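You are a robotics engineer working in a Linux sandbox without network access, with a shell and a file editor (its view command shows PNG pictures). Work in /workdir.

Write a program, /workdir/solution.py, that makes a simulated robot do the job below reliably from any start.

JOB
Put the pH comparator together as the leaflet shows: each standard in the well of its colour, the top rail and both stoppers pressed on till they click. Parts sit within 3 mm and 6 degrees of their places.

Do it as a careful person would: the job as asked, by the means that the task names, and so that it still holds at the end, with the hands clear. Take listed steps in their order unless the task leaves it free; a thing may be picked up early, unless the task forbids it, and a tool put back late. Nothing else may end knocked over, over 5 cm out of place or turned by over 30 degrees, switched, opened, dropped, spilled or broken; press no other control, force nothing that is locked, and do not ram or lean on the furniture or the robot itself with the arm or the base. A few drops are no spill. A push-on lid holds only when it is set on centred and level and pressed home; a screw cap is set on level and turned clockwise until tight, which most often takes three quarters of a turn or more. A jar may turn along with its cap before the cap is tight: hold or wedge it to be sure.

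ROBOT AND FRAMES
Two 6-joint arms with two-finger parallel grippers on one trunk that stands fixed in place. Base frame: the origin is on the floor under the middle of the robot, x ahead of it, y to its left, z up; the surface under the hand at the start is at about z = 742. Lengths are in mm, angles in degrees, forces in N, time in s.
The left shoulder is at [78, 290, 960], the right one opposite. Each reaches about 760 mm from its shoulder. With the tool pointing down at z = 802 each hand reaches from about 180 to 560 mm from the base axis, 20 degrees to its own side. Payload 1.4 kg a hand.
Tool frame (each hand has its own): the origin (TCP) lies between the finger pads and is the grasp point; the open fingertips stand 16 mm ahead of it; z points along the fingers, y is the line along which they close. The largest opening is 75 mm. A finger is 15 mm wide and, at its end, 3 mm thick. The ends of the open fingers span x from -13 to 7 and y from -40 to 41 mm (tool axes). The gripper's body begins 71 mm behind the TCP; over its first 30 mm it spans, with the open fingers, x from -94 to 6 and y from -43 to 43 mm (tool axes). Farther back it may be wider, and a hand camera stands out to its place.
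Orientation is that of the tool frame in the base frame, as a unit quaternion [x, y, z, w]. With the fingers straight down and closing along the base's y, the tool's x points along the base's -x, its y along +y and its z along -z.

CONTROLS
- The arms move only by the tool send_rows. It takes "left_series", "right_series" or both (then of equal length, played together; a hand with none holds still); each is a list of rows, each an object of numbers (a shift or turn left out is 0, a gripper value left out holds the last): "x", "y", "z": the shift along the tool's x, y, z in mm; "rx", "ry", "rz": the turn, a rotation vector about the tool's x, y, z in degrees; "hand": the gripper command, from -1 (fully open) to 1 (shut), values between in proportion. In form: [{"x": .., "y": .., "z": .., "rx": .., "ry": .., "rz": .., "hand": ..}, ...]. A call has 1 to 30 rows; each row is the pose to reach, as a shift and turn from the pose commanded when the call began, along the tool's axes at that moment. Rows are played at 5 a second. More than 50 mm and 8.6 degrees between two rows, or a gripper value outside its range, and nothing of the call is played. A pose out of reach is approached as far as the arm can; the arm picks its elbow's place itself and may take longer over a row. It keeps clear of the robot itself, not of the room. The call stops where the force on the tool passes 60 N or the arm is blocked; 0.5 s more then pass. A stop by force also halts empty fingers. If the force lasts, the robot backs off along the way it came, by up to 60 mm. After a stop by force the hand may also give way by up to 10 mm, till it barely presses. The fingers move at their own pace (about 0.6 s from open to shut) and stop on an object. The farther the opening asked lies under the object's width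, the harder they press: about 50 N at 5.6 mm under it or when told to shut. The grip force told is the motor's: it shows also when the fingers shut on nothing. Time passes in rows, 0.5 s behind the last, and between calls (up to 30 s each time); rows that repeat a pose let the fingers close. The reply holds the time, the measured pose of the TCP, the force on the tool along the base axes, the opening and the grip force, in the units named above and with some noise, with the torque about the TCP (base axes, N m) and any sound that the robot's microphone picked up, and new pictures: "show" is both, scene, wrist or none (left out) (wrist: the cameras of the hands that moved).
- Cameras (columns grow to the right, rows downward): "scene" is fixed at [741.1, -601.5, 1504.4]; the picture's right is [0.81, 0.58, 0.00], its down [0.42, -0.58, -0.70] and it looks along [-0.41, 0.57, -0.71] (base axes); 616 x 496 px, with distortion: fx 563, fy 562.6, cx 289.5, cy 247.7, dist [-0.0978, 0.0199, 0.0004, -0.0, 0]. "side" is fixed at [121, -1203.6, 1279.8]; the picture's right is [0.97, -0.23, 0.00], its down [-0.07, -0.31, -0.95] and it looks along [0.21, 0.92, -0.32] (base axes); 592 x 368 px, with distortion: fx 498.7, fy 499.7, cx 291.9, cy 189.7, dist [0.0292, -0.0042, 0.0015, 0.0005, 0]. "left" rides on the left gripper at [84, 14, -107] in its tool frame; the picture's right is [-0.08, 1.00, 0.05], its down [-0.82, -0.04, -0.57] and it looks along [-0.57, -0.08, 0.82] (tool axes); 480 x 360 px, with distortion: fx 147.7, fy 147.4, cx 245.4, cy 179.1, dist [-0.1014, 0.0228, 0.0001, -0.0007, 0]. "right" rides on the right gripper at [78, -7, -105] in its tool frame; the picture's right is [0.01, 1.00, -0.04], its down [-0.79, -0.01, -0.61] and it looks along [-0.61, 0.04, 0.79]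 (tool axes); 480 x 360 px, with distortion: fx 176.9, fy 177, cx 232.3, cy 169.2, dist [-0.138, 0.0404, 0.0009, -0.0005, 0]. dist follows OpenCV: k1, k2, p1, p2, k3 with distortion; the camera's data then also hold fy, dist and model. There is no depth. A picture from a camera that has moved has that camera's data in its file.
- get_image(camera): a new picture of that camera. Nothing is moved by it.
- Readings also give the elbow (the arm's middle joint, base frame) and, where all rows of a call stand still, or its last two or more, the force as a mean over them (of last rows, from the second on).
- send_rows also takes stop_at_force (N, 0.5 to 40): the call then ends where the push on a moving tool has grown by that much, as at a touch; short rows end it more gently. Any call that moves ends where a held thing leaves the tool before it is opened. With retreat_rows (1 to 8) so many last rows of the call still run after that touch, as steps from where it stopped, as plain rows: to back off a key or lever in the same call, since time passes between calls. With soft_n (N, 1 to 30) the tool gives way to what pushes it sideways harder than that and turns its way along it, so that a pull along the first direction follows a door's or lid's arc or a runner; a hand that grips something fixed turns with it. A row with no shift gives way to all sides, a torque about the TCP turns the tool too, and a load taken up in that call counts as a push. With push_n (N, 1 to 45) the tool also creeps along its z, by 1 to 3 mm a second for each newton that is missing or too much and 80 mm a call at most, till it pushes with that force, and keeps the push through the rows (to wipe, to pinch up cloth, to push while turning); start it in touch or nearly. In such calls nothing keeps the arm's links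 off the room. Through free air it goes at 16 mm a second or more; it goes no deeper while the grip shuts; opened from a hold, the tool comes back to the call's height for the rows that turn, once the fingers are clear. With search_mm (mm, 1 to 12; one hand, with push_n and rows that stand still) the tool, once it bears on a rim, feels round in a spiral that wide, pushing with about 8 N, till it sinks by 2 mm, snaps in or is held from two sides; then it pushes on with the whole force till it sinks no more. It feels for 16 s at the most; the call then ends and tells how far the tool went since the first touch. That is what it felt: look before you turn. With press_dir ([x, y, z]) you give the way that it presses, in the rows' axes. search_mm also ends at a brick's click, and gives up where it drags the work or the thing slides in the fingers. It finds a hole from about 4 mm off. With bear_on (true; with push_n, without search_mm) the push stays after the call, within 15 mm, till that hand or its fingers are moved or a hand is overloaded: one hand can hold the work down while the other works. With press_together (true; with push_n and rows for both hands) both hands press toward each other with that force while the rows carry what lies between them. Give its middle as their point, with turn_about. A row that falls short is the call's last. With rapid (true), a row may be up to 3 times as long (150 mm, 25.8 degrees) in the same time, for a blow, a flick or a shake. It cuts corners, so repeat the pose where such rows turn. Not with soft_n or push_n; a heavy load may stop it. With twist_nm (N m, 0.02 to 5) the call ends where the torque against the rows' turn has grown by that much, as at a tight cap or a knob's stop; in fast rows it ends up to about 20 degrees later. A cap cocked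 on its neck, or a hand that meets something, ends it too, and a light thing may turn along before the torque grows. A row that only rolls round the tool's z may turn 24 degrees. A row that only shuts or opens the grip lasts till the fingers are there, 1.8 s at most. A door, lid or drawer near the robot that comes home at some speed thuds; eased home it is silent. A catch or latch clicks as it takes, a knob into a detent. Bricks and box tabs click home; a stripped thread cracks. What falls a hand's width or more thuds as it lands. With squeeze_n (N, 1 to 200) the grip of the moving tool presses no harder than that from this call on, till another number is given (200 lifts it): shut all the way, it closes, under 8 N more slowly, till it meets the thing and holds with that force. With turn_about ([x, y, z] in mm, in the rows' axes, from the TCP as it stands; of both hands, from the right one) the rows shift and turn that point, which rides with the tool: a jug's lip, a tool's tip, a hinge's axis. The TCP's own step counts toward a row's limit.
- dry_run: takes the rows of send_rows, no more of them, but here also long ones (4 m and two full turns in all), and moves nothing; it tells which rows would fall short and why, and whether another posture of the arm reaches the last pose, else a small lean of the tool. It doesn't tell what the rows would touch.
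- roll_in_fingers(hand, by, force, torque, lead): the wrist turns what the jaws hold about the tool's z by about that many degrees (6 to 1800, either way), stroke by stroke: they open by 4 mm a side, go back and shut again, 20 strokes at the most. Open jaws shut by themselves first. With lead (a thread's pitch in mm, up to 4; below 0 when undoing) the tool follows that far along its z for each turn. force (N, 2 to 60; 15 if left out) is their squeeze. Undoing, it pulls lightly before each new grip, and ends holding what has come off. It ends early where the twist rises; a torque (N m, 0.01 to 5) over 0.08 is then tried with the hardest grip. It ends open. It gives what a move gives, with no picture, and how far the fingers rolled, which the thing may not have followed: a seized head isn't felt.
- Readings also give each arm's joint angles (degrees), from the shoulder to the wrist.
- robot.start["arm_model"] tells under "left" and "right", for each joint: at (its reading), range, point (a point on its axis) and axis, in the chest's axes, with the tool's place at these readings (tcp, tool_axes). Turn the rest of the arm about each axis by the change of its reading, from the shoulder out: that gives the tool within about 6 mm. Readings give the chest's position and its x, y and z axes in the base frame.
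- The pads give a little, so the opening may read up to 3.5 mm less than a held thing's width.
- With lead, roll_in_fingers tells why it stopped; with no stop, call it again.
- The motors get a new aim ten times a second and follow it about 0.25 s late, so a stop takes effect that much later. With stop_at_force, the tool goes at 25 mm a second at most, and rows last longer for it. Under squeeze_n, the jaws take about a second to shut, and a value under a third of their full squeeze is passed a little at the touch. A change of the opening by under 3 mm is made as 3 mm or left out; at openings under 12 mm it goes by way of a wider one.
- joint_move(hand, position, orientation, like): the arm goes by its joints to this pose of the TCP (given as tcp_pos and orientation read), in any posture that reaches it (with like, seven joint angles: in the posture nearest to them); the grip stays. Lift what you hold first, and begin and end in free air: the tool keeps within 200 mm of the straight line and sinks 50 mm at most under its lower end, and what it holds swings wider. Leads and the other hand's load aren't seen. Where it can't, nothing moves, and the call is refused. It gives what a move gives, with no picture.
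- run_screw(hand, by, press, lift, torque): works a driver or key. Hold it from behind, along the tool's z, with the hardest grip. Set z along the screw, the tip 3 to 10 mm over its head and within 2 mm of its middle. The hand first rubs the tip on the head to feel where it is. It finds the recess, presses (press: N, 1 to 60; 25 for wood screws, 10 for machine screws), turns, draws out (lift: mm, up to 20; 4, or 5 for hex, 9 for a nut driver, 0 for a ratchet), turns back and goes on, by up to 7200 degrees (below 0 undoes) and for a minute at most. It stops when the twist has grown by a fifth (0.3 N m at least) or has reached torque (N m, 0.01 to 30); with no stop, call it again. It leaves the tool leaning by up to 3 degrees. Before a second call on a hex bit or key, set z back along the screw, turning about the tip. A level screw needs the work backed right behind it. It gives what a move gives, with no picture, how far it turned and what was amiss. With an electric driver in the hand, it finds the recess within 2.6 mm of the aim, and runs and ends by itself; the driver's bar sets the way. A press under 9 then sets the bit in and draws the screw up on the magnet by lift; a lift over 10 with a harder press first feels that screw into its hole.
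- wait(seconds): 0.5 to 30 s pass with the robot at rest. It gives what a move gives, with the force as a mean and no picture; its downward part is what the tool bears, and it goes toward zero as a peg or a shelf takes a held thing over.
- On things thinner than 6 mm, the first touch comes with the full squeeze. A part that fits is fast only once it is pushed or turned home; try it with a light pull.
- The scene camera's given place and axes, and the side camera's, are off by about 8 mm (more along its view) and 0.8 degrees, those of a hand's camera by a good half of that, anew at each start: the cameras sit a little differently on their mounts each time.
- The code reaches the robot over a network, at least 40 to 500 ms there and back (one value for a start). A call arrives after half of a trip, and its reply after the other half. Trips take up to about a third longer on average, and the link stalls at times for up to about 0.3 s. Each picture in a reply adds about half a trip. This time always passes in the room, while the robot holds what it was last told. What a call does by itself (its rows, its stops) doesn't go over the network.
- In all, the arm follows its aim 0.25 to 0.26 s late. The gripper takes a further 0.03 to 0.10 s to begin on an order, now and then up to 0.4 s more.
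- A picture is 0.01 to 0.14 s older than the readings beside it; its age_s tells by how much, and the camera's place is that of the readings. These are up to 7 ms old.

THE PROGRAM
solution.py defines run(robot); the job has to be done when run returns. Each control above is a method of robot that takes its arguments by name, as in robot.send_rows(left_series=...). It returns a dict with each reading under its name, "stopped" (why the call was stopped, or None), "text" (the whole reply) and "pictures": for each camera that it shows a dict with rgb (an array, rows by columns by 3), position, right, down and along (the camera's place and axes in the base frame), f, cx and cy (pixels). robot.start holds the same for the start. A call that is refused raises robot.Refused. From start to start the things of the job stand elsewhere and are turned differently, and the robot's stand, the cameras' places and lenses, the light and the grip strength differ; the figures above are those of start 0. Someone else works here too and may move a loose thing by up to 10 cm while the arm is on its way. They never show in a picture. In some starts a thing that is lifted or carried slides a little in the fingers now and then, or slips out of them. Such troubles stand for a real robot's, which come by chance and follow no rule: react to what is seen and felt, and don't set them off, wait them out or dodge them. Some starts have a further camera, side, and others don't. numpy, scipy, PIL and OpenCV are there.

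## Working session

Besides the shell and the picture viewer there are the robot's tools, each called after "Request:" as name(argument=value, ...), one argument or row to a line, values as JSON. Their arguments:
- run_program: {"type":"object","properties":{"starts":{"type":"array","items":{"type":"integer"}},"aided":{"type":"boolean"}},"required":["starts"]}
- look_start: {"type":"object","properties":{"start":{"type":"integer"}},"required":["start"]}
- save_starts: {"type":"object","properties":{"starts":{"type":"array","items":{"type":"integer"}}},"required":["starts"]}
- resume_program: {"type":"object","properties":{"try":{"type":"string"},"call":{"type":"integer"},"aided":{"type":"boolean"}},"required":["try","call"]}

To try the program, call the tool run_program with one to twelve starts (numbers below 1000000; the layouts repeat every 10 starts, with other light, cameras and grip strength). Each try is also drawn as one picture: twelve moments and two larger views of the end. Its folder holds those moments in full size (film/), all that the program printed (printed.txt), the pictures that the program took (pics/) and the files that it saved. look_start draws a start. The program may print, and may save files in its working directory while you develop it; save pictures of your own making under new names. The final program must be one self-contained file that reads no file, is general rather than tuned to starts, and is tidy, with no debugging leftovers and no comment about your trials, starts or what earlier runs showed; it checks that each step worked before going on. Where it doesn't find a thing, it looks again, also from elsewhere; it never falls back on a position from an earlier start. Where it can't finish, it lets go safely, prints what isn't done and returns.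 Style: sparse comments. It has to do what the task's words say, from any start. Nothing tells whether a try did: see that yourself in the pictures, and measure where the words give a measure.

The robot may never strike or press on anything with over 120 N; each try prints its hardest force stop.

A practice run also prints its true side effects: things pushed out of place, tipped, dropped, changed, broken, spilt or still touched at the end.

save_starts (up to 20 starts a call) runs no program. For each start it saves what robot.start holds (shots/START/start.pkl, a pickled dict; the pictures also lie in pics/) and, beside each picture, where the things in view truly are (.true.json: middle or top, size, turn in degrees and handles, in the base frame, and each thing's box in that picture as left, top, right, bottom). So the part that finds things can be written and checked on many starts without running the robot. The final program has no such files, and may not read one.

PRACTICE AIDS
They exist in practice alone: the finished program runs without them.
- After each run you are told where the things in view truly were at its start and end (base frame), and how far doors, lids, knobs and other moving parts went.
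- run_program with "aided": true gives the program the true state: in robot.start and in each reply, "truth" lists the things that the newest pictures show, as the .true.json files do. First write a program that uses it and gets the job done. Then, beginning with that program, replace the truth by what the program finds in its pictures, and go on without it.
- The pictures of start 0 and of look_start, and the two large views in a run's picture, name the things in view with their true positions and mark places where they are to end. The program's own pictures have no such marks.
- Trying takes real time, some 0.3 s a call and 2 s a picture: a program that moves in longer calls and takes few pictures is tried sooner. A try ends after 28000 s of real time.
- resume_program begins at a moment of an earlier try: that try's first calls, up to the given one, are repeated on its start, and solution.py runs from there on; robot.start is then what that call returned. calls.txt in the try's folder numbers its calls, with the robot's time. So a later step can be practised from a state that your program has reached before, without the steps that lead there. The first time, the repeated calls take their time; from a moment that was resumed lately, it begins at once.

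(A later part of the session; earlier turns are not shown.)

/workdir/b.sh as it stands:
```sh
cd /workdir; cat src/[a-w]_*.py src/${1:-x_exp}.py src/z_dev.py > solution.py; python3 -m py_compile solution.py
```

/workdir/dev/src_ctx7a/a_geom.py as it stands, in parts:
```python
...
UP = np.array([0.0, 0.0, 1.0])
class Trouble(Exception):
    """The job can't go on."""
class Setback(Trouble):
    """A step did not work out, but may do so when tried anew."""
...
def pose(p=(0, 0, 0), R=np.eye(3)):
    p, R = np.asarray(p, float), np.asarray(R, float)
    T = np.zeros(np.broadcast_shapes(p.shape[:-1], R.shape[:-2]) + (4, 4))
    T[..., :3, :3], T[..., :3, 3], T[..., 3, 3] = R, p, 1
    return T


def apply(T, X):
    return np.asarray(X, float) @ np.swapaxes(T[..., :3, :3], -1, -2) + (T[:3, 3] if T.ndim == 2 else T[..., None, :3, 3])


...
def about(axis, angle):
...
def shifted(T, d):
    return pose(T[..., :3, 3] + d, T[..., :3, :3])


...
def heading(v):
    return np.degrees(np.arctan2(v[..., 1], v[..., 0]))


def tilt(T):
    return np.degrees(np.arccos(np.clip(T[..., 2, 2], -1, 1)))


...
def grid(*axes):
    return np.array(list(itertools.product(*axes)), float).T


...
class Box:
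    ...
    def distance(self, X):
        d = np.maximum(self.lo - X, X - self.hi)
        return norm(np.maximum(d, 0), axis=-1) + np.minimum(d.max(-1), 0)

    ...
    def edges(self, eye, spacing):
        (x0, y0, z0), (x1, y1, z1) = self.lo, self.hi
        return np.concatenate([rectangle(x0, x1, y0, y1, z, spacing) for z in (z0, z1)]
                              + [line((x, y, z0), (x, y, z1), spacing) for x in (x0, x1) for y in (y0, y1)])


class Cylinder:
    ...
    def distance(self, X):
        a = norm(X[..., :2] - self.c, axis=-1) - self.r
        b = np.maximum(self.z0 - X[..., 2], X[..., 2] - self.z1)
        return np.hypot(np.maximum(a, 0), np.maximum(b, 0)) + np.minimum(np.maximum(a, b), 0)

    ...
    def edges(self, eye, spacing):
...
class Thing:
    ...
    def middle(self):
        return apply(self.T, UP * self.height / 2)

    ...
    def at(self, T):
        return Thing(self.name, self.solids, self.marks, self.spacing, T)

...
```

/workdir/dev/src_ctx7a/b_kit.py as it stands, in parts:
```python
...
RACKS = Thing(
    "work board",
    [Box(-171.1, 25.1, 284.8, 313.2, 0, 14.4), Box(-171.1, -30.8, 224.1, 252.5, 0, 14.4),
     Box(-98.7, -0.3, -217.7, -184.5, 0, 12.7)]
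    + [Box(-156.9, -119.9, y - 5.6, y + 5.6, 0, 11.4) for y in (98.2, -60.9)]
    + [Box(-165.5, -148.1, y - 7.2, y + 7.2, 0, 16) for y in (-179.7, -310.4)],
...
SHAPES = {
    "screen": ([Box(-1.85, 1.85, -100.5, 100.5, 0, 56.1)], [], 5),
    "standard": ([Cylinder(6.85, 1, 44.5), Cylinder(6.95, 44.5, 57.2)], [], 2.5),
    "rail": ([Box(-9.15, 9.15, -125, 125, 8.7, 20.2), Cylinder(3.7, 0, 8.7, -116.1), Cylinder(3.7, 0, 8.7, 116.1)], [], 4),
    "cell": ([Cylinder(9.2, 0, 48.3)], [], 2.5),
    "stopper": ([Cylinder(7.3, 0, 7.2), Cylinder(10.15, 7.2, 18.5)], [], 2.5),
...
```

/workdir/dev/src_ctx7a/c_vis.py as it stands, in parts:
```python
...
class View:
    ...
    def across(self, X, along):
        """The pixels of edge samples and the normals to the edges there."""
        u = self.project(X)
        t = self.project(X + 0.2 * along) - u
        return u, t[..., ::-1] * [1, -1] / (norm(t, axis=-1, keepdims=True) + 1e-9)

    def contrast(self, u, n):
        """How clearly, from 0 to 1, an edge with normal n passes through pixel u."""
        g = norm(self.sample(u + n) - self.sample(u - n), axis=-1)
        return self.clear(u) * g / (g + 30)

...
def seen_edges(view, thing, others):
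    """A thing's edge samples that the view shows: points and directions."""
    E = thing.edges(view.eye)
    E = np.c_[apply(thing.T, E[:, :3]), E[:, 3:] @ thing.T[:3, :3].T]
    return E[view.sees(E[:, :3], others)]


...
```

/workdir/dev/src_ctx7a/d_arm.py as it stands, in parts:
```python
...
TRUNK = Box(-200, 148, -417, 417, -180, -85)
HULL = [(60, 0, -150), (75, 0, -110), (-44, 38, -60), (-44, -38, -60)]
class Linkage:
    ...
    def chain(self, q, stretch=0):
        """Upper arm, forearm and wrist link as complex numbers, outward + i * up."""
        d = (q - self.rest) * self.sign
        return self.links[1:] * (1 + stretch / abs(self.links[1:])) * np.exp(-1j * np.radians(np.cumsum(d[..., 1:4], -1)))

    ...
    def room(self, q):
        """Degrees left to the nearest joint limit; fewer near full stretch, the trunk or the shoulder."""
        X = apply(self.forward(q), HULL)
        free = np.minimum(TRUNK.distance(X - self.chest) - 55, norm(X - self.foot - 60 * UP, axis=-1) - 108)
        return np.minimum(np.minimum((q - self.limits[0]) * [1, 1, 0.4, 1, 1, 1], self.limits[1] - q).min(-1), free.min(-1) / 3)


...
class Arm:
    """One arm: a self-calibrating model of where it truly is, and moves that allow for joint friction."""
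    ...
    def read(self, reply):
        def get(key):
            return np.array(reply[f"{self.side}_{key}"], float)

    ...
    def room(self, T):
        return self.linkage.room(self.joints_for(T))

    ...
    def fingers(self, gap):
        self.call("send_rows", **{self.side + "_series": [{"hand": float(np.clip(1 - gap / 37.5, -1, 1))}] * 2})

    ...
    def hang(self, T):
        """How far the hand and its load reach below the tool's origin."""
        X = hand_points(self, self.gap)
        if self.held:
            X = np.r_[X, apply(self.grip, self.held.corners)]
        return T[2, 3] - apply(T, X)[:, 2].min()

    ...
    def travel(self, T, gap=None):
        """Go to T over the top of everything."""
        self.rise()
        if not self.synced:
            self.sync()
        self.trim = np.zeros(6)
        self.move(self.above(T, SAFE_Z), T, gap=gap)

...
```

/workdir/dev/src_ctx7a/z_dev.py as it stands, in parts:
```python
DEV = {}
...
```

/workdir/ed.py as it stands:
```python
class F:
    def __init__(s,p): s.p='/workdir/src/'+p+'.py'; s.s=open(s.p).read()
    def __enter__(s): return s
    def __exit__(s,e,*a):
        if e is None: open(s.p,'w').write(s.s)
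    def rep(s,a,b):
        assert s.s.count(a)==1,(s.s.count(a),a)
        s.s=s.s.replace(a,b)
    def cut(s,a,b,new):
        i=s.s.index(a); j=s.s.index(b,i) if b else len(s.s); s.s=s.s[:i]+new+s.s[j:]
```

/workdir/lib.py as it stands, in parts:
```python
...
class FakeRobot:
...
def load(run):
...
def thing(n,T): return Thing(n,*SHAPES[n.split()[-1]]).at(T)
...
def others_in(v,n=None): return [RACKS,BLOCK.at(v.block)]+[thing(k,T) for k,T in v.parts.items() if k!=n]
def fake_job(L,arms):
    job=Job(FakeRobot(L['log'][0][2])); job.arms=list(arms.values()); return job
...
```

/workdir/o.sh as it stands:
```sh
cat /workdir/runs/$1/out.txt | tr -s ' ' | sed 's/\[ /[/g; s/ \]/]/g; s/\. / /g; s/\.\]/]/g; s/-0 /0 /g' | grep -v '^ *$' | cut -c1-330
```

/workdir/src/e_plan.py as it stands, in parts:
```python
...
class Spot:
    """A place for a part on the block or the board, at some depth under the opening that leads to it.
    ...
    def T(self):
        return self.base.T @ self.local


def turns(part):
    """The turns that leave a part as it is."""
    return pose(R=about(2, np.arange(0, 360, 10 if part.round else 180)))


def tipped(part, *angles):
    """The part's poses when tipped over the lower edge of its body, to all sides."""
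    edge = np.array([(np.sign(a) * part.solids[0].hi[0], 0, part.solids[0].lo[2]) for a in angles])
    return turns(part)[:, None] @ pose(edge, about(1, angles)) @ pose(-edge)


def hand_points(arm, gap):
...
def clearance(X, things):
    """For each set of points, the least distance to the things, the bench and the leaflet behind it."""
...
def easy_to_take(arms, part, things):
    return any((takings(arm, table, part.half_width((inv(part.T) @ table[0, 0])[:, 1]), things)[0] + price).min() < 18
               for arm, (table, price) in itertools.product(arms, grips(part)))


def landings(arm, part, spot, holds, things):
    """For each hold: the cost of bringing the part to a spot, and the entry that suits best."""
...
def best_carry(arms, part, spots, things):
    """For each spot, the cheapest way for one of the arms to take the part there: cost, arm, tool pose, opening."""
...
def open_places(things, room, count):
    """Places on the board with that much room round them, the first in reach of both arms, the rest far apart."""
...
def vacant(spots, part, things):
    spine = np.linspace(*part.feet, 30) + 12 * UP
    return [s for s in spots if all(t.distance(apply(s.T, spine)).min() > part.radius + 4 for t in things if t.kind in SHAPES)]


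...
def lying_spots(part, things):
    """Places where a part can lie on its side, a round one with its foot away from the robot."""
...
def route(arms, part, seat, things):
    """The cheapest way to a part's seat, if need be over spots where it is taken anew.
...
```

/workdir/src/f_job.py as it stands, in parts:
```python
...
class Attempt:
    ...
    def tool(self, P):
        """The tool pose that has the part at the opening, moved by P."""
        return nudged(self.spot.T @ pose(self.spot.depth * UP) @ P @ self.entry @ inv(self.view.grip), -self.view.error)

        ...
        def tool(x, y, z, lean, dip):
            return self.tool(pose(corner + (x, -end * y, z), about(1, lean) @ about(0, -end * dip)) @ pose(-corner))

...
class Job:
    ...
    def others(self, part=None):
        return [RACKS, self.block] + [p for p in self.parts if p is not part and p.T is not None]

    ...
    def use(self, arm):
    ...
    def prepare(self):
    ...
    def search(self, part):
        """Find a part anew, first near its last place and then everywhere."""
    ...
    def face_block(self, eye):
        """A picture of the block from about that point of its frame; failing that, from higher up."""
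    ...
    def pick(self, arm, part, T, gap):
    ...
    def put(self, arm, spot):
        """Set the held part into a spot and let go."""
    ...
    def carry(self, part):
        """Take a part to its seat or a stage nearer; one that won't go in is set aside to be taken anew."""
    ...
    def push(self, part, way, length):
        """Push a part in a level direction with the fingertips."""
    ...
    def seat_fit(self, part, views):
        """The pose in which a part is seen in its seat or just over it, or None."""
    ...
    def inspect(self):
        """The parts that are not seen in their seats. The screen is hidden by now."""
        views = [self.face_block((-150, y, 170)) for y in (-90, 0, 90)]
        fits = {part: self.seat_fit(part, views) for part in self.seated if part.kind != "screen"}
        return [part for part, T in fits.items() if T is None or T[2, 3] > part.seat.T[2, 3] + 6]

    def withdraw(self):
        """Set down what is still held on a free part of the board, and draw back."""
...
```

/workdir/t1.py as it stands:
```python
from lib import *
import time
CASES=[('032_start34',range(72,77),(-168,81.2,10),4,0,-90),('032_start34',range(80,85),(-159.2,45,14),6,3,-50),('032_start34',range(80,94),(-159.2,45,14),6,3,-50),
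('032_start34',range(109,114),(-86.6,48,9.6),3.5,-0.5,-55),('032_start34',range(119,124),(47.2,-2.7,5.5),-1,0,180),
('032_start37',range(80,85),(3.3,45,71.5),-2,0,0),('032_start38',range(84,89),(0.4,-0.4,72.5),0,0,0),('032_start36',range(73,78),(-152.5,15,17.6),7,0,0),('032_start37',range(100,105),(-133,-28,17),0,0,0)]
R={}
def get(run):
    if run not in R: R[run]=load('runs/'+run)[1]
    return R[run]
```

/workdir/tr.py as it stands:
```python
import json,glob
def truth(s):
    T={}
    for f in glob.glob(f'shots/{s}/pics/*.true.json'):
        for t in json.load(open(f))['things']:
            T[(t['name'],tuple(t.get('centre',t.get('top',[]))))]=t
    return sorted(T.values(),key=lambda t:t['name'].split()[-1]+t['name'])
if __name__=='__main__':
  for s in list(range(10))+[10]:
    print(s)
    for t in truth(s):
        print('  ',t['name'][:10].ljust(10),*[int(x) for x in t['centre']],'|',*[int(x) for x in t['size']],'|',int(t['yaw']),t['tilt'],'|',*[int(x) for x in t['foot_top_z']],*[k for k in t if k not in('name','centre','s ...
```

```bash
cd /workdir && cat > e.py <<'EOF'
from ed import F
with F('e_plan') as f:
    f.cut('''    if part.round:
        places = itertools.product(open''','def route(','''    if not part.round:
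        return [Spot(RACKS, pose((-138.4, 19, 11.4), about(2, yaw)), 0, lies @ turns(part)[:, None], lies[0])
                for yaw in (0, 180) if part.kind == "rail"]
    return [Spot(RACKS, pose(p, about(2, yaw)), 0, lies @ turns(part)[::3, None], lies[0])
            for p in open_places(things, part.height / 2 + 10, 6) for yaw in (-80, -40, 0, 40, 80)]


''')
    f.cut("def vacant(","def standing_spots","")
    f.rep("    return vacant(spots, part, things)\n","""    spine = np.linspace(*part.feet, 30) + 12 * UP
    return [s for s in spots if all(t.distance(apply(s.T, spine)).min() > part.radius + 4 for t in things if t.kind in SHAPES)]
""")
with F('f_job') as f:
    f.cut("        ways = about(2, heading(part.T[:3, 1]) + np.arange(0, 360","    def seat_fit",'''        ways = about(2, heading(part.T[:3, 1]) + np.arange(0, 360, {"screen": 180, "rail": 90}.get(part.kind, 30)))[:, :, 0]
        pushes = []
        for length, way in itertools.product((30, 45, 60, 75), ways):
            swept, moved = core + np.linspace(0, length + 12, 20)[:, None, None] * way, part.at(shifted(part.T, length * way))
            if all(thing.distance(swept).min() > room for thing in things) and moved.middle[0] > min(part.middle[0], -200):
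                cost = length if easy_to_take(self.arms, moved, things) else 100 + norm(moved.middle - MIDDLE)
                pushes.append((cost, length, way))
        for _, length, way in sorted(pushes, key=lambda push: push[0]):
            try:
                self.push(part, way, length + 8)
                return self.search(part)
            except Setback as setback:
                print(f"{part.name}: {setback}")
        raise Setback("no hand can take it from there")

''')
with F('e_plan') as f:
    f.s=f.s.replace("[-100, 0, 0]","MIDDLE")
    f.rep('''"bottle": (36.6, (6.5,))}
''','''"bottle": (36.6, (6.5,))}
MIDDLE = np.array([-100, 0, 0])
''')
EOF
python3 e.py; cat > src/x_exp.py <<'EOF'

def main(robot):
    job = Job(robot); DEV['job'] = job
    job.prepare()
    part = job.parts[8]; n = 0
    for k in range(11):
        try:
            if tilt(part.T) < 30:
                n += 1
                spots = lying_spots(part, job.others(part))[n % 2:][:1]
                (c, arm, T, gap), = best_carry(job.arms, part, spots, job.others(part))
                print('LAY', c)
                job.pick(arm, part, T, gap); job.put(arm, spots[0]); job.search(part)
            else:
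                job.carry(part)
        except Setback as e:
            print('!!', e); job.search(part)
    job.withdraw()
EOF
sh b.sh x_exp
```

```text
(no output)
```

Request:
run_program(
  starts=[34,32],
  aided=true,
)

```text
start 34: the program ran to its end; ended at 282 s after 96 calls; force stops 0; side effects: none; picture: runs/033_start34/film.png
truly, at the start (base frame, mm): green standard middle [379.0, 254.0, 768.0], turned 15.0 degrees; purple standard middle [419.0, 327.0, 768.0], turned -93.0 degrees; orange standard middle [323.0, 240.0, 768.0], turned 67.0 degrees; blue standard middle [364.0, 314.0, 768.0], turned 87.0 degrees; red standard middle [251.0, 262.0, 768.0], turned 76.0 degrees; teal standard middle [268.0, 226.0, 768.0], turned 75.0 degrees; yellow standard middle [308.0, 300.0, 768.0], turned 163.0 degrees; opal screen middle [403.0, -250.0, 767.0], turned 100.0 degrees; comparator cell middle [369.0, -128.0, 763.0], turned 130.0 degrees; comparator cell middle [532.0, -214.0, 763.0], turned 61.0 degrees; indicator bottle middle [591.0, -258.0, 766.0], turned -95.0 degrees; top rail middle [308.0, 72.0, 751.0], turned -68.0 degrees; cell stopper middle [408.0, -385.0, 740.0], turned -42.0 degrees; cell stopper middle [308.0, -151.0, 740.0], turned -133.0 degrees; brown work board middle [442.0, 20.0, 743.0], turned -76.0 degrees; comparator block middle [466.0, 26.0, 772.0], turned -76.0 degrees
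truly, at the end (base frame, mm): green standard middle [379.0, 254.0, 768.0], turned 15.0 degrees; purple standard middle [419.0, 327.0, 768.0], turned -93.0 degrees; orange standard middle [323.0, 240.0, 768.0], turned 67.0 degrees; blue standard middle [364.0, 314.0, 768.0], turned 87.0 degrees; red standard middle [251.0, 262.0, 768.0], turned 76.0 degrees; teal standard middle [268.0, 226.0, 768.0], turned 75.0 degrees; yellow standard middle [308.0, 300.0, 768.0], turned 163.0 degrees; opal screen middle [403.0, -250.0, 767.0], turned 100.0 degrees; comparator cell middle [369.0, -128.0, 763.0], turned 130.0 degrees; comparator cell middle [532.0, -214.0, 763.0], turned 61.0 degrees; indicator bottle middle [591.0, -258.0, 766.0], turned -95.0 degrees; top rail middle [308.0, 72.0, 751.0], turned -68.0 degrees; cell stopper middle [408.0, -385.0, 740.0], turned -42.0 degrees; cell stopper middle [308.0, -151.0, 740.0], turned -133.0 degrees
 'at least two-dimensional' % a.ndim)
numpy.linalg.LinAlgError: 0-dimensional array given. Array must be at least two-dimensional

 cpu 69 pics 38

start 32: the program ran to its end; ended at 313 s after 101 calls; force stops 0; side effects: none; picture: runs/033_start32/film.png
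truly, at the start (base frame, mm): green standard middle [553.0, 108.0, 766.0], turned 160.0 degrees; purple standard middle [452.0, 87.0, 766.0], turned 24.0 degrees; orange standard middle [503.0, 59.0, 766.0], turned -43.0 degrees; blue standard middle [510.0, 146.0, 766.0], turned -131.0 degrees; red standard middle [566.0, 144.0, 766.0], turned 142.0 degrees; teal standard middle [464.0, 126.0, 766.0], turned 79.0 degrees; yellow standard middle [608.0, 164.0, 766.0], turned -37.0 degrees; opal screen middle [436.0, -397.0, 766.0], turned 88.0 degrees; comparator cell middle [464.0, -494.0, 762.0], turned 161.0 degrees; comparator cell middle [416.0, -218.0, 762.0], turned -73.0 degrees; indicator bottle middle [550.0, -542.0, 757.0], turned 23.0 degrees; top rail middle [453.0, -158.0, 751.0], turned 88.0 degrees; cell stopper middle [537.0, -327.0, 747.0], turned -16.0 degrees; cell stopper middle [486.0, -244.0, 747.0], turned 77.0 degrees; brown work board middle [561.0, -155.0, 742.0], turned -92.0 degrees; comparator block middle [585.0, -156.0, 771.0], turned -92.0 degrees
truly, at the end (base frame, mm): green standard middle [553.0, 108.0, 766.0], turned 160.0 degrees; purple standard middle [452.0, 87.0, 766.0], turned 24.0 degrees; orange standard middle [503.0, 59.0, 766.0], turned -43.0 degrees; blue standard middle [510.0, 146.0, 766.0], turned -131.0 degrees; red standard middle [566.0, 144.0, 766.0], turned 142.0 degrees; teal standard middle [464.0, 126.0, 766.0], turned 79.0 degrees; yellow standard middle [608.0, 164.0, 766.0], turned -37.0 degrees; opal screen middle [436.0, -397.0, 766.0], turned 88.0 degrees; comparator cell middle [464.0, -494.0, 762.0], turned 161.0 degrees; comparator cell middle [416.0, -218.0, 762.0], turned -73.0 degrees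; indicator bottle middle [550.0, -542.0, 757.0], turned 23.0 degrees; top rail middle [453.0, -158.0, 751.0], turned 88.0 degrees; cell stopper middle [537.0, -327.0, 747.0], turned -16.0 degrees; cell stopper middle [486.0, -244.0, 747.0], turned 77.0 degrees
 'at least two-dimensional' % a.ndim)
numpy.linalg.LinAlgError: 0-dimensional array given. Array must be at least two-dimensional

 cpu 90 pics 37
```

```bash
cd /workdir && sh o.sh 033_start34 | head -12 | cut -c1-200; sh o.sh 033_start32 | head -3| cut -c1-200; cat > t.py <<'EOF'
from lib import *
for r in ('032_start34','031_start32'):
    L,V,arms=load('runs/'+r); job=fake_job(L,arms)
    v=[v for v in V if v.held][0]
    for p in job.parts: p.T=v.parts.get(p.name)
    rail=job.parts[8]; job.parts[0].T=None
    for T in rail.T,pose((-138,19,2.7)):
        rail.T=T
        print([w[0] for w in best_carry(job.arms,rail,lying_spots(rail,[]),job.others(rail))])
EOF
python3 t.py
```

```text
LAY inf
Traceback (most recent call last):
ValueError: not enough values to unpack (expected 2, got 0)
During handling of the above exception, another exception occurred:
Traceback (most recent call last):
 File "solution.py", line 1848, in run
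 main(Spy())
 ~~~~^^^^^^^
 File "solution.py", line 1794, in main
LAY inf
Traceback (most recent call last):
[np.float64(19.007393749992776), inf]
[np.float64(18.715210773681985), inf]
[np.float64(19.03135510776438), inf]
[np.float64(19.015178733510922), inf]
```

```bash
cd /workdir && cat > src/x_exp.py <<'EOF'

def main(robot):
    job = Job(robot); DEV['job'] = job
    job.prepare()
    part = job.parts[8]; n = 0
    flip = pose(28.9 * UP, about(1, 180))
    def to(spot):
        (c, arm, T, gap), = best_carry(job.arms, part, [spot], job.others(part))
        print('LAY', c)
        job.pick(arm, part, T, gap); job.put(arm, spot); job.search(part)
    for k in range(10):
        try:
            if tilt(part.T) < 30:
                n += 1
                to(lying_spots(part, [])[0])
                if n == 2 and 70 < tilt(part.T) < 110:
                    to(Spot(RACKS, pose((-138.4, 19, 2.7)), 0, tipped(part, -44, -36, 0, 36, 44) @ flip, flip))
            else:
                job.carry(part)
        except Setback as e:
            print('!!', e); job.search(part)
        print('TRUTH', [(t['centre'], t['tilt']) for l in DEV['log'][-4:] for t in l[2].get('truth') or [] if 'rail' in t['name']][-1:])
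    job.withdraw()
EOF
sh b.sh x_exp
```

```text
(no output)
```

Request:
run_program(
  starts=[34,32],
  aided=true,
)

```text
start 34: the program ran to its end; ended at 700 s after 255 calls; force stops 0; side effects: pc stopper0 on the floor; pc rail is still touched; picture: runs/034_start34/film.png
truly, at the start (base frame, mm): green standard middle [379.0, 254.0, 768.0], turned 15.0 degrees; purple standard middle [419.0, 327.0, 768.0], turned -93.0 degrees; orange standard middle [323.0, 240.0, 768.0], turned 67.0 degrees; blue standard middle [364.0, 314.0, 768.0], turned 87.0 degrees; red standard middle [251.0, 262.0, 768.0], turned 76.0 degrees; teal standard middle [268.0, 226.0, 768.0], turned 75.0 degrees; yellow standard middle [308.0, 300.0, 768.0], turned 163.0 degrees; opal screen middle [403.0, -250.0, 767.0], turned 100.0 degrees; comparator cell middle [369.0, -128.0, 763.0], turned 130.0 degrees; comparator cell middle [532.0, -214.0, 763.0], turned 61.0 degrees; indicator bottle middle [591.0, -258.0, 766.0], turned -95.0 degrees; top rail middle [308.0, 72.0, 751.0], turned -68.0 degrees; cell stopper middle [408.0, -385.0, 740.0], turned -42.0 degrees; cell stopper middle [308.0, -151.0, 740.0], turned -133.0 degrees; brown work board middle [442.0, 20.0, 743.0], turned -76.0 degrees; comparator block middle [466.0, 26.0, 772.0], turned -76.0 degrees
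truly, at the end (base frame, mm): green standard middle [379.0, 254.0, 768.0], turned 15.0 degrees; purple standard middle [419.0, 327.0, 768.0], turned -93.0 degrees; orange standard middle [323.0, 240.0, 768.0], turned 67.0 degrees; blue standard middle [364.0, 314.0, 768.0], turned 87.0 degrees; red standard middle [251.0, 262.0, 768.0], turned 76.0 degrees; teal standard middle [268.0, 226.0, 768.0], turned 75.0 degrees; yellow standard middle [308.0, 300.0, 768.0], turned 163.0 degrees; opal screen middle [403.0, -250.0, 767.0], turned 100.0 degrees; comparator cell middle [369.0, -128.0, 763.0], turned 130.0 degrees; comparator cell middle [532.0, -214.0, 763.0], turned 61.0 degrees; indicator bottle middle [591.0, -258.0, 766.0], turned -95.0 degrees; top rail middle [345.0, 15.0, 800.0], turned -76.0 degrees; cell stopper middle [688.0, -1274.0, 1.0], turned 88.0 degrees; cell stopper middle [308.0, -151.0, 740.0], turned -133.0 degrees; brown work board middle [442.0, 20.0, 743.0], turned -76.0 degrees; comparator block middle [466.0, 26.0, 772.0], turned -76.0 degrees
", line 1611, in carry
    raise Trouble(f"the {part.name} can't be set down")
<run_path>.Trouble: the top rail can't be set down

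 cpu 232 pics 91

start 32: the program ran to its end; ended at 1481 s after 456 calls; force stops 0; side effects: none; picture: runs/034_start32/film.png
truly, at the start (base frame, mm): green standard middle [553.0, 108.0, 766.0], turned 160.0 degrees; purple standard middle [452.0, 87.0, 766.0], turned 24.0 degrees; orange standard middle [503.0, 59.0, 766.0], turned -43.0 degrees; blue standard middle [510.0, 146.0, 766.0], turned -131.0 degrees; red standard middle [566.0, 144.0, 766.0], turned 142.0 degrees; teal standard middle [464.0, 126.0, 766.0], turned 79.0 degrees; yellow standard middle [608.0, 164.0, 766.0], turned -37.0 degrees; opal screen middle [436.0, -397.0, 766.0], turned 88.0 degrees; comparator cell middle [464.0, -494.0, 762.0], turned 161.0 degrees; comparator cell middle [416.0, -218.0, 762.0], turned -73.0 degrees; indicator bottle middle [550.0, -542.0, 757.0], turned 23.0 degrees; top rail middle [453.0, -158.0, 751.0], turned 88.0 degrees; cell stopper middle [537.0, -327.0, 747.0], turned -16.0 degrees; cell stopper middle [486.0, -244.0, 747.0], turned 77.0 degrees; brown work board middle [561.0, -155.0, 742.0], turned -92.0 degrees; comparator block middle [585.0, -156.0, 771.0], turned -92.0 degrees
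truly, at the end (base frame, mm): green standard middle [553.0, 108.0, 766.0], turned 160.0 degrees; purple standard middle [452.0, 87.0, 766.0], turned 24.0 degrees; orange standard middle [503.0, 59.0, 766.0], turned -43.0 degrees; blue standard middle [510.0, 146.0, 766.0], turned -131.0 degrees; red standard middle [566.0, 144.0, 766.0], turned 142.0 degrees; teal standard middle [464.0, 126.0, 766.0], turned 79.0 degrees; yellow standard middle [608.0, 164.0, 766.0], turned -37.0 degrees; opal screen middle [436.0, -397.0, 766.0], turned 88.0 degrees; comparator cell middle [464.0, -494.0, 762.0], turned 161.0 degrees; comparator cell middle [416.0, -218.0, 762.0], turned -73.0 degrees; indicator bottle middle [550.0, -542.0, 757.0], turned 23.0 degrees; top rail middle [472.0, -134.0, 760.0], turned 89.0 degrees; cell stopper middle [537.0, -327.0, 747.0], turned -16.0 degrees; cell stopper middle [511.0, -256.0, 748.0], turned 5.0 degrees
 cpu 538 pics 125
```

```bash
cd /workdir && for s in 34 32; do echo == $s; sh o.sh 034_start$s | grep -E '^(LAY|found|TRUTH|!!|top rail|<<|Trace| lean)' | cut -c1-60 | tr '\n' '|' | sed 's/TRUTH \([^|]*\)|/T \1\n/g'; done
```

```text
== 34
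LAY 19.023668034071818| lean 65 6.1 1.2 !! right hand: out of reach|found [-143 -363 157] 25 -114|T [([430.0, -365.0, 897.0], 25)]
LAY 25.816287411968588|<< 152 send_rows heard: thud, thud, thud >>|!! right hand: the part slipped out|found [-190 -386 5] 178 81|T [([388.0, -399.0, 734.0], 3)]
top rail right 17 72 relay 1.0 check [0 -0.3 -0.1] 0.75 0.5 | lean 115 5.0 2.1 !! right hand: out of reach|!! it can't be lined up with its place|!! it can't be lined up with its place|!! it can't be lined up with its place| lean 115 6.4 2.1 !! right hand: out of reach| lean 115 6.2 1.6 !! right hand: out of reach| lean 115 6.9 1.5 !! right hand: out of reach|Traceback (most recent call last):|== 32
LAY 19.04790596290921| lean 65 4.5 1.5 |found [-128 19 12] 0 0|T [([474.0, -133.0, 751.0], 0)]
LAY 19.06213744746486| lean 65 4.6 1.6 |found [-143 19 20] 90 -179|LAY 23.86788126351684| lean 144 5.8 3.9 3.1 2.7 1.3 |found [-132 17 21] 180 -181|T [([469.0, -135.0, 760.0], 180)]
top rail right 8 81 relay 2.6 1.3 check [-0.1 0 -0.1] 0.71 0| lean 115 3.2 2.2 0.8 |found [-150 20 20] 90 0|T [([451.0, -132.0, 759.0], 90)]
top rail right 15 48 relay 1.6 check [-0.3 0 -0.1] 0.69 0.69| lean 36 4.2 2.3 1.4 |found [-138 40 13] 0 0|T [([464.0, -112.0, 751.0], 0)]
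LAY 19.010795949179347| lean 65 3.5 2.9 0.7 |found [-122 17 12] 0 0|T [([479.0, -136.0, 751.0], 0)]
LAY 19.076800692540477| lean 65 5.1 0.9 |found [-142 19 21] 90 -179|T [([460.0, -133.0, 759.0], 90)]
top rail right 15 48 relay 1.3 check [0.1 -0.1 -0.2] 0.67 0.|!! it can't be lined up with its place|!! it can't be lined up with its place|!! it can't be lined up with its place|!! it can't be lined up with its place| lean 90 2.5 1.3 |found [-133 19 21] 90 -180|T [([469.0, -133.0, 759.0], 90)]
top rail right 15 48 relay 1.5 check [-0.1 0 -0.1] 0.77 0.71|!! it can't be lined up with its place|!! it can't be lined up with its place|!! it can't be lined up with its place|!! it can't be lined up with its place| lean 90 0.8 |found [-143 21 21] 90 1|T [([468.0, -131.0, 759.0], 90)]
top rail right 15 48 relay 2.0 2.0 check [-0.2 0 0] 0.68 0.7| lean 36 4.1 1.4 |found [-139 42 21] 180 0|T [([463.0, -110.0, 760.0], 180)]
top rail right 8 81 relay 1.9 check [0 0 -0.2] 0.68 0.69 0.8| lean 115 4.6 1.4 |found [-129 18 21] 180 1|T [([472.0, -134.0, 760.0], 180)]
```

```bash
cd /workdir; cat > t.py <<'EOF'
from lib import *
L,V,arms=load('runs/034_start34')
a=arms['right']
for i,(n,k,o) in enumerate(L['log']):
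    if 'out of reach' in o['text']:
        a.read(o); X=apply(a.reading,HULL)
        print(i,[l for l in o['text'].split('\n') if 'reach' in l][0][:260],a.q.round(),a.linkage.room(a.q).round(1),o['right_tcp_pos'],a.tool[:3,3].round(),a.tool[:3,2].round(2))
print(a.linkage.limits)
EOF
python3 t.py; sh o.sh 034_start32 | grep -A1 -E 'in hand' | grep -v released | cut -c1-200 | grep -v '^--'
```

```text
113 right hand out of reach, approached as far as the arm can: row 5 (row 5: the arm would meet the robot's body; short by 6.0 mm and 0.0 degrees) [ 65.  39. 147. -67. 120. -63.] 12.4 [332.0, -3.7, 804.5] [-149.    2.   65.] [ 0.87  0.26 -0.41]
234 right hand out of reach, approached as far as the arm can: row 5 (row 5: the arm would meet the robot's body; short by 11.0 mm and 0.0 degrees) [ 65.  38. 148. -67. 121. -63.] 11.6 [329.2, -5.6, 805.6] [-152.    1.   67.] [ 0.87  0.25 -0.42]
241 right hand out of reach, approached as far as the arm can: row 4 (row 4: the arm would meet the robot's body; short by 3.0 mm and 0.0 degrees) [ 65.  38. 148. -66. 121. -63.] 11.4 [328.7, -7.2, 802.6] [-153.   -1.   64.] [ 0.87  0.25 -0.42]
248 right hand out of reach, approached as far as the arm can: row 5 (row 5: the arm would meet the robot's body; short by 7.0 mm and 0.0 degrees) [ 65.  38. 147. -67. 121. -63.] 11.7 [329.0, -3.2, 805.1] [-152.    3.   66.] [ 0.87  0.26 -0.42]
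255 right hand out of reach, approached as far as the arm can: row 5 (row 5: the arm would meet the robot's body; short by 7.0 mm and 0.0 degrees) [ 65.  38. 148. -67. 121. -63.] 11.4 [328.9, -4.8, 806.6] [-152.    2.   68.] [ 0.87  0.26 -0.41]
[[-148.    -88.     20.78  -88.      2.   -118.  ]
 [ 173.    118.    175.     88.    178.    118.  ]]
 in hand [-0.1 -0.3 -0.3 0 0.2 0.2] 0.51 0.56 3.4 0.9 at [-0.6 -0.7 3.5 0.1 -0.7 3.6] then [2.2 1.4 0.5 2.5 1.4 2.5] 0 [-1.3 -0.4 3.1] 
 in hand [-0.1 0 -0.3 0 0.3 -0] 0.55 0.63 1.4 at [-1 -0.2 2.2 -0.9 -0.2 0.7] then [0.4 1 0 -0.1 1 -0.7] 0 [-1 -0.2 2.3] 
 in hand [0.4 0.4 0.6 0.7 -0.5 -0.6] 0.56 0.59 0.6 at [0.2 0.4 2.5 -0.2 0.4 2] then [0.8 -0.3 -0.8 -0.1 -0.3 -0.7] 0 [-1.1 3.4 1.8] 
 in hand [-0.1 -0.2 -0.5 0 0.3 0.3] 0.46 0.61 1.3 at [0.9 0.4 1 0.3 0.3 2.6] then [-2.6 -0.4 -0.4 -1.6 -0.4 -0.4] 0 [-1.4 -0.5 2.4] 
 in hand [0.1 0.2 0.5 0.1 -0.5 0.1] 0.56 0.69 1.9 at [-0.5 -1.1 2 -1.2 -1.1 0.8] then [0.7 -0.7 0 -0.8 -0.7 -0.3] 0 [-2 -1.1 2.9] 
 in hand [0 0.1 -0.3 0 0.2 0.1] 0.51 0.61 3.6 0.8 at [0.6 0.1 2 0.5 0.1 2.8] then [2.2 -1.9 0.3 3.9 -1.9 -0.2] 0 [-1.6 -0.8 2.7] 
 in hand [0 0.3 -0.2 -0.1 0.2 -0] 0.58 0.61 1.4 at [0.1 0 2.3 -0.8 0 0.7] then [0.6 0.3 0.9 -1 0.3 -1.1] 0 [-1.8 -0.2 3.2] 
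 in hand [0.2 0.3 0.6 0.2 -0.6 0.2] 0.5 0.68 1.5 at [1.4 0.2 3.7 0.3 0.2 2.9] then [1.4 1.2 1.3 0.6 1.3 -0.8] 0 [-0.8 -0.1 3.6] 
 in hand [0.1 0.3 0.4 0.1 -0.4 0.2] 0.61 0.67 1.1 at [-0.8 0.4 2.5 0.8 0.4 2.8] then [-1.1 1.8 0.2 1.4 1.9 -1.4] 0 [0.5 0.6 2.8] 
 in hand [0.2 0.4 0.6 0.1 -0.6 0.1] 0.5 0.67 2.0 0.4 at [-0.3 0.1 3.2 -0.1 0.1 3.2] then [0.5 0.7 -0.6 0.2 0.7 -0.1] 0 [-1.8 -0.7 2.9] 
 in hand [-0.1 0.4 -0.3 -0.1 0 -0.1] 0.55 0.62 1.6 at [0.6 0.4 1.3 0.4 0.4 -0.1] then [-1 -0.9 0.1 -0.2 -0.8 -0.9] 0 [-2.5 0 2.3] 
```

```bash
cd /workdir && cat > t.py <<'EOF'
from lib import *
def pts(l,q):
    d=(q-l.rest)*l.sign; Z=about(2,l.swing+d[0]); w=l.links[0]+np.cumsum(l.chain(q))
    return l.foot+np.outer(w.real,Z[:,0])+np.outer(w.imag,UP)-l.chest
L,V,arms=load('runs/034_start34')
a=arms['right']; print(a.linkage.wrist,a.linkage.links)
for i,(n,k,o) in enumerate(L['log']):
    if 'out of reach' in o['text']:
        a.read(o); P=pts(a.linkage,a.q)[1:]
        print(i,P.round().tolist(),TRUNK.distance(P).round(),TRUNK.distance(apply(a.reading,HULL)-a.linkage.chest).round())
for run in sorted(glob.glob('runs/02[67]_*')+glob.glob('runs/03[124]_*')):
    L=pickle.load(open(run+'/log.pkl','rb')); l={s:Arm(FakeRobot(L['log'][0][2]),s).linkage for s in('left','right')}
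    D=np.array([TRUNK.distance(pts(l[m['side']],m['q'])[1:]) for m in L['moves']])
    print(run[5:],D.min(0).round(),sum('out of reach' in o['text'] for n,k,o in L['log']),end=' | ')
EOF
python3 t.py
```

```text
[ -43.92    0.04 -166.27] [ 19.97 +40.9j   80.53+251.4j  251.89 -12.1j   -0.12 -74.02j]
113 [[155.0, -101.0, -44.0], [183.0, -43.0, -79.0]] [41. 35.] [ 92. 130. 101. 135.]
234 [[153.0, -102.0, -42.0], [180.0, -44.0, -78.0]] [44. 33.] [ 90. 128.  98. 132.]
241 [[152.0, -103.0, -43.0], [180.0, -44.0, -80.0]] [42. 32.] [ 89. 127.  98. 132.]
248 [[153.0, -101.0, -42.0], [180.0, -42.0, -78.0]] [43. 33.] [ 90. 128.  98. 132.]
255 [[152.0, -103.0, -42.0], [180.0, -44.0, -77.0]] [43. 33.] [ 89. 127.  98. 132.]
026_start1 [195. 194.] 0 | 026_start5 [217. 189.] 0 | 026_start6 [175. 144.] 0 | 026_start8 [203. 170.] 0 | 026_start9 [130. 165.] 1 | 027_start20 [185. 162.] 0 | 027_start21 [195. 193.] 0 | 027_start22 [263. 252.] 0 | 027_start23 [198. 206.] 0 | 027_start24 [144. 137.] 0 | 027_start27 [186. 147.] 0 | 031_start23 [186. 206.] 0 | 031_start25 [217. 189.] 0 | 031_start27 [259. 212.] 0 | 031_start29 [233. 213.] 0 | 031_start31 [195. 193.] 0 | 031_start32 [260. 256.] 0 | 032_start33 [187. 210.] 0 | 032_start34 [87. 37.] 0 | 032_start36 [178. 147.] 0 | 032_start37 [225. 197.] 0 | 032_start38 [200. 166.] 0 | 032_start40 [186. 162.] 0 | 034_start32 [ 78. 128.] 0 | 034_start34 [64. 42.] 5 | 
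```

```bash
cd /workdir && cat > t.py <<'EOF'
from t1 import *
def pins(rail,views,others):
    out=[]
    for view in views:
        E=seen_edges(view,rail,others); E=E[apply(inv(rail.T),E[:,:3])[:,2]<7]
        out+=list(view.contrast(*view.across(E[:,:3],E[:,3:])))
    return round(float(np.mean(out or [0])),2)
V=get('034_start32'); C=[]
for k in range(38,len(V)):
    if 'top rail' in V[k].parts and 'top rail' not in V[k-1].parts: C.append((V[k-5:k],V[k].parts['top rail']))
for run,ks,c,yaw,pitch,roll in CASES:
    if roll in (0,-90,180): C.append(([get(run)[k] for k in ks],pose(c,about(2,yaw)@about(1,roll))@pose(-14.45*UP)))
flip=pose(28.9*UP,about(1,180))
for vs,T in C:
    oth=others_in(vs[0],'top rail'); print(round(tilt(T)*np.sign(T[0,2]+1e-3)),pins(thing('top rail',T),vs,oth),pins(thing('top rail',T@flip),vs,oth))
EOF
python3 t.py
```

```text
0 0.0 0.3
-90 0.57 0.23
180 0.75 0.0
90 0.64 0.24
0 0.0 0.28
0 0.0 0.32
-90 0.57 0.21
-90 0.56 0.23
90 0.24 0.54
180 0.75 0.0
-90 0.54 0.21
180 0.73 0.0
0 0.86 0.44
0 0.0 0.3
0 0.0 0.22
0 0.0 0.3
```

```bash
cd /workdir && cat > e.py <<'EOF'
from ed import F
with F('c_wfind') as f:
    f.rep("being sunk into nothing and, on its back, for its light pins.","being sunk into nothing and, once rolled over, for showing its pins.")
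    f.cut("    if tilt(rail.T) > 140:","    return credit\n",'''    if tilt(rail.T) > 70:
        found = [0.4]
        for view in views:
            E = seen_edges(view, rail, others)
            E = E[apply(inv(rail.T), E[:, :3])[:, 2] < 7]
            found += list(view.contrast(*view.across(E[:, :3], E[:, 3:])))
        credit += 0.5 * (np.mean(found) - 0.45)
''')
with F('d_arm') as f:
    f.rep("(-44, -38, -60)]","(-44, -38, -60), (-44, 0, -146)]")
with F('e_plan') as f:
    f.rep("np.array([0, -1, 1]) * (12 if part.round else 25)","np.array([0, -12, 12] if part.round else [0, -18, 18, -25, 25])")
    f.cut('''    if not part.round:
        return [Spot(RACKS, pose((-138.4, 19, 11.4)''','def route(','''    if part.round:
        places = itertools.product(open_places(things, part.height / 2 + 10, 6), (-80, -40, 0, 40, 80))
    else:
        places = [(p, yaw + turned) for *p, yaw in ((-138.4, 19, 11.4, 0), (-40, 175, 6, 90), (-40, -155, 6, 90)) for turned in (0, 180)]
    entries = lies @ turns(part)[::3 if part.round else 1, None]
    return vacant([Spot(RACKS, pose(p, about(2, yaw)), 0, entries, lies[0]) for p, yaw in places if part.kind != "screen"], part, things)


''')
    f.rep("""    spine = np.linspace(*part.feet, 30) + 12 * UP
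    return [s for s in spots if all(t.distance(apply(s.T, spine)).min() > part.radius + 4 for t in things if t.kind in SHAPES)]
""","    return vacant(spots, part, things)\n")
    f.rep('''def standing_spots(part, block, things):''','''def vacant(spots, part, things):
    spine = np.linspace(*part.feet, 30) + 12 * UP
    return [s for s in spots if all(t.distance(apply(s.T, spine)).min() > part.radius + 4 for t in things if t.kind in SHAPES)]


def standing_spots(part, block, things):''')
with F('f_job') as f:
    f.rep('''            (cost,), (entry,) = landings(arm, arm.held, spot, inv(arm.grip)[None], self.others(arm.held))
            if cost == np.inf:
                break
''','''            holds = inv(arm.grip) @ pose(grid((0, -2, 2), (0,), (0, -2)).T)
            costs, entries = landings(arm, arm.held, spot, holds, self.others(arm.held))
            if costs.min() == np.inf:
                break
            entry = entries[np.isfinite(costs).argmax()]
''')
EOF
python3 e.py; cat > t.py <<'EOF'
from lib import *
import time
runs={0:'032_start40',4:'032_start34',6:'032_start36',8:'032_start38'}
for s in list(runs)[int(sys.argv[1])::2]:
    L,V,arms=load('runs/'+runs[s]); job=fake_job(L,arms)
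    v=[v for v in V if v.held=='top rail'][0]
    for p in job.parts: p.T=v.parts.get(p.name)
    rail=job.parts[8]; out=[]
    for x,z,roll in ((-95,5.75,180),(-165,9.15,-90),(-95,10.8,58)):
        rail.T=pose((x,10+70*(x<-150),z),about(1,roll))@pose(-14.45*UP); t=time.time()
        c,spot,arm,T,gap=route(job.arms,rail,rail.seat,job.others(rail))
        out.append(f'{x}/{roll}:{c:.0f}'+(f'@{spot.T[0,3]:.0f},{spot.T[1,3]:.0f}' if c<1e9 else ''))
    print(s,*out,flush=True)
EOF
export OMP_NUM_THREADS=1 OPENBLAS_NUM_THREADS=1; time (python3 t.py 0 > v/o0.txt & python3 t.py 1 > v/o1.txt; wait); cat v/o0.txt v/o1.txt; sh o.sh 032_start33 | tail -16 | tr '\n' '|'
```

```text
0 -95/180:80@-40,175 -165/-90:45@-138,-5 -95/58:46@-138,-5
6 -95/180:79@-40,175 -165/-90:44@-138,-5 -95/58:46@-138,-5
4 -95/180:81@-40,175 -165/-90:46@-138,19 -95/58:46@-138,19
8 -95/180:86@-40,175 -165/-90:46@-138,42 -95/58:47@-138,42
 released, block [0.6 -0.5 -0.6]| lifts [0.7 0.7] 0.54 0.72| lifts [0.1 0.1] 0.61 0.65| lifts [0 -0] 0.66 0.65| lifts [0 0] 0.64 0.65| lifts [0 -0] 0.63 0.65| lifts [-0.1 -0.1] 0.61 0.65| lifts [0 0] 0.74 0.65| lifts [-0.1 -0.1] 0.62 0.65| lifts [-0.3 -0] 0.56 0.65| lifts [6.3 6.3] 0.49 0.65| lifts [0 -0] 0.39 0.65| lifts [-0.2 -0.2] 0.67 0.65| lifts [-0.3 -0.3] 0.64 0.65| lifts [0 -0] 0.5 0.65|Not in place: middle cell|
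real	0m46.287s
user	1m28.037s
sys	0m1.459s
```

```bash
cd /workdir && cat > e.py <<'EOF'
from ed import F
with F('f_job') as f:
    f.cut("    def inspect(self):","def run(robot):",'''    def inspect(self):
        """The parts that are not seen in their seats. The screen is hidden by now, and the cells show by their stoppers."""
        views = [self.face_block((-150, y, 170)) for y in (-90, 0, 90)]
        fits = {part: self.seat_fit(part, views) for part in self.seated if part.kind not in ("screen", "cell")}
        return [part for part, T in fits.items() if T is None or part.kind != "standard" and T[2, 3] > part.seat.T[2, 3] + 3]

    def withdraw(self):
        if self.active and self.active.held:
            self.set_down(self.active)
        self.use(None)


''')
    f.rep('''        raise Trouble(f"the {part.name} can't be set down")
''','''        self.set_down(arm)
        raise Setback("it had to be set down on the board")
''')
    f.rep("*lying_spots(part, self.others(part)), target, target]:","*lying_spots(part, self.others(part)), target]:")
    f.rep('''    def carry(self, part):''','''    def set_down(self, arm):
        """Set the held part down as it is, on a free part of the board."""
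        part, things = arm.held, self.others(arm.held)
        for place in open_places(things, 20, 30):
            T = pose(place + (arm.hang(arm.tool) + 1) * UP, arm.tool[:3, :3])
            X = np.r_[apply(T @ arm.grip, part.edges(1000 * UP)[:, :3]), apply(T, hand_points(arm, arm.gap + 12))]
            if arm.room(T) > 3 and clearance(X, things) > 0:
                arm.travel(T)
                break
        arm.held = None
        arm.fingers(arm.gap + 12)

    def carry(self, part):''')
EOF
python3 e.py; cat > src/x_exp.py <<'EOF'

def main(robot):
    job = Job(robot); DEV['job'] = job
    job.prepare()
    part = job.parts[8]; n = 0
    flip = pose(28.9 * UP, about(1, 180))
    def to(spots):
        ways = best_carry(job.arms, part, spots, job.others(part)); k = np.argmin([w[0] for w in ways])
        c, arm, T, gap = ways[k]
        print('LAY', c)
        job.pick(arm, part, T, gap)
        try: job.put(arm, spots[k])
        except Setback as e:
            print('!!', e)
            if arm.held: job.set_down(arm)
        job.search(part)
    for k in range(9):
        try:
            if tilt(part.T) < 30:
                n += 1
                to(lying_spots(part, job.others(part)))
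                if n % 2 and 70 < tilt(part.T) < 110:
                    to([Spot(RACKS, pose((-138.4, y, 2.7)), 0, tipped(part, -44, -36, 0, 36, 44) @ flip, flip) for y in (19, -5, 42)])
            else:
                job.carry(part)
        except Setback as e:
            print('!!', e); job.search(part)
        print('TRUTH', [(t['centre'], t['tilt']) for l in DEV['log'][-8:] for t in l[2].get('truth') or [] if 'rail' in t['name']][-1:])
    job.withdraw()
EOF
sh b.sh x_exp
```

```text
(no output)
```

Request:
run_program(
  starts=[34],
  aided=true,
)

```text
start 34: the program ran to its end; ended at 1228 s after 379 calls; force stops 0; side effects: none; picture: runs/035_start34/film.png
truly, at the start (base frame, mm): green standard middle [379.0, 254.0, 768.0], turned 15.0 degrees; purple standard middle [419.0, 327.0, 768.0], turned -93.0 degrees; orange standard middle [323.0, 240.0, 768.0], turned 67.0 degrees; blue standard middle [364.0, 314.0, 768.0], turned 87.0 degrees; red standard middle [251.0, 262.0, 768.0], turned 76.0 degrees; teal standard middle [268.0, 226.0, 768.0], turned 75.0 degrees; yellow standard middle [308.0, 300.0, 768.0], turned 163.0 degrees; opal screen middle [403.0, -250.0, 767.0], turned 100.0 degrees; comparator cell middle [369.0, -128.0, 763.0], turned 130.0 degrees; comparator cell middle [532.0, -214.0, 763.0], turned 61.0 degrees; indicator bottle middle [591.0, -258.0, 766.0], turned -95.0 degrees; top rail middle [308.0, 72.0, 751.0], turned -68.0 degrees; cell stopper middle [408.0, -385.0, 740.0], turned -42.0 degrees; cell stopper middle [308.0, -151.0, 740.0], turned -133.0 degrees; brown work board middle [442.0, 20.0, 743.0], turned -76.0 degrees; comparator block middle [466.0, 26.0, 772.0], turned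 -76.0 degrees
truly, at the end (base frame, mm): green standard middle [379.0, 254.0, 768.0], turned 15.0 degrees; purple standard middle [420.0, 327.0, 768.0], turned -89.0 degrees; orange standard middle [323.0, 240.0, 768.0], turned 67.0 degrees; blue standard middle [364.0, 314.0, 768.0], turned 87.0 degrees; red standard middle [251.0, 262.0, 768.0], turned 76.0 degrees; teal standard middle [268.0, 226.0, 768.0], turned 75.0 degrees; yellow standard middle [309.0, 300.0, 768.0], turned 161.0 degrees; opal screen middle [403.0, -250.0, 767.0], turned 100.0 degrees; comparator cell middle [369.0, -128.0, 763.0], turned 130.0 degrees; comparator cell middle [531.0, -214.0, 763.0], turned 61.0 degrees; indicator bottle middle [591.0, -258.0, 766.0], turned -95.0 degrees; top rail middle [404.0, 180.0, 749.0], turned 18.0 degrees; cell stopper middle [408.0, -385.0, 740.0], turned -42.0 degrees; cell stopper middle [308.0, -151.0, 740.0], turned -133.0 degrees
 cpu 481 pics 107
```

```bash
cd /workdir && for s in 34; do echo == $s; sh o.sh 035_start$s | grep -E '^(LAY|found|TRUTH|!!|top rail|<<|Trace| lean)' | cut -c1-60 | tr '\n' '|' | sed 's/TRUTH \([^|]*\)|/T \1\n/g'; done
```

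```text
== 34
LAY 47.43743774131795|!! the left hand can't get there|found [-156 82 13] 0 8|T [([308.0, 72.0, 751.0], 2)]
LAY 46.529168699498385| lean 65 6.5 3.0 1.7 |found [-39 162 10] 90 -270|T [([404.0, 179.0, 748.0], 90)]
top rail left 33 39 relay 1.3 check [0 0.1 -0] 0.55 0.7 0.8 | lean 44 5.5 1.5 |found [-137 18 13] 0 2|T [([343.0, 14.0, 751.0], 0)]
LAY 54.09816635730775| lean 65 2.5 1.7 |found [-11 174 10] 0 -268|T [([427.0, 198.0, 749.0], 0)]
LAY 54.5191548040362| lean 65 2.9 2.4 0.7 |found [-7 156 10] 90 -86|T [([436.0, 182.0, 748.0], 90)]
top rail left 33 40 relay 2.3 0.8 check [0 0.2 -0.2] 0.51 0.| lean 36 3.1 0.9 |found [-139 18 14] 0 0|T [([340.0, 14.0, 751.0], 0)]
LAY 54.006686152640974| lean 65 2.4 1.3 |found [-11 138 10] 180 -268|T [([437.0, 163.0, 749.0], 180)]
top rail left 15 83 relay 1.4 check [-0.1 0.3 -0.3] 0.51 0.6| lean 115 2.8 1.6 |found [-36 166 10] 180 -269|T [([405.0, 184.0, 749.0], 180)]
top rail left 10 82 relay 1.0 check [-0.1 -0.5 0.3] 0.52 0.7| lean 115 3.8 1.0 |found [-38 162 10] 180 -266|T [([404.0, 180.0, 749.0], 180)]
```

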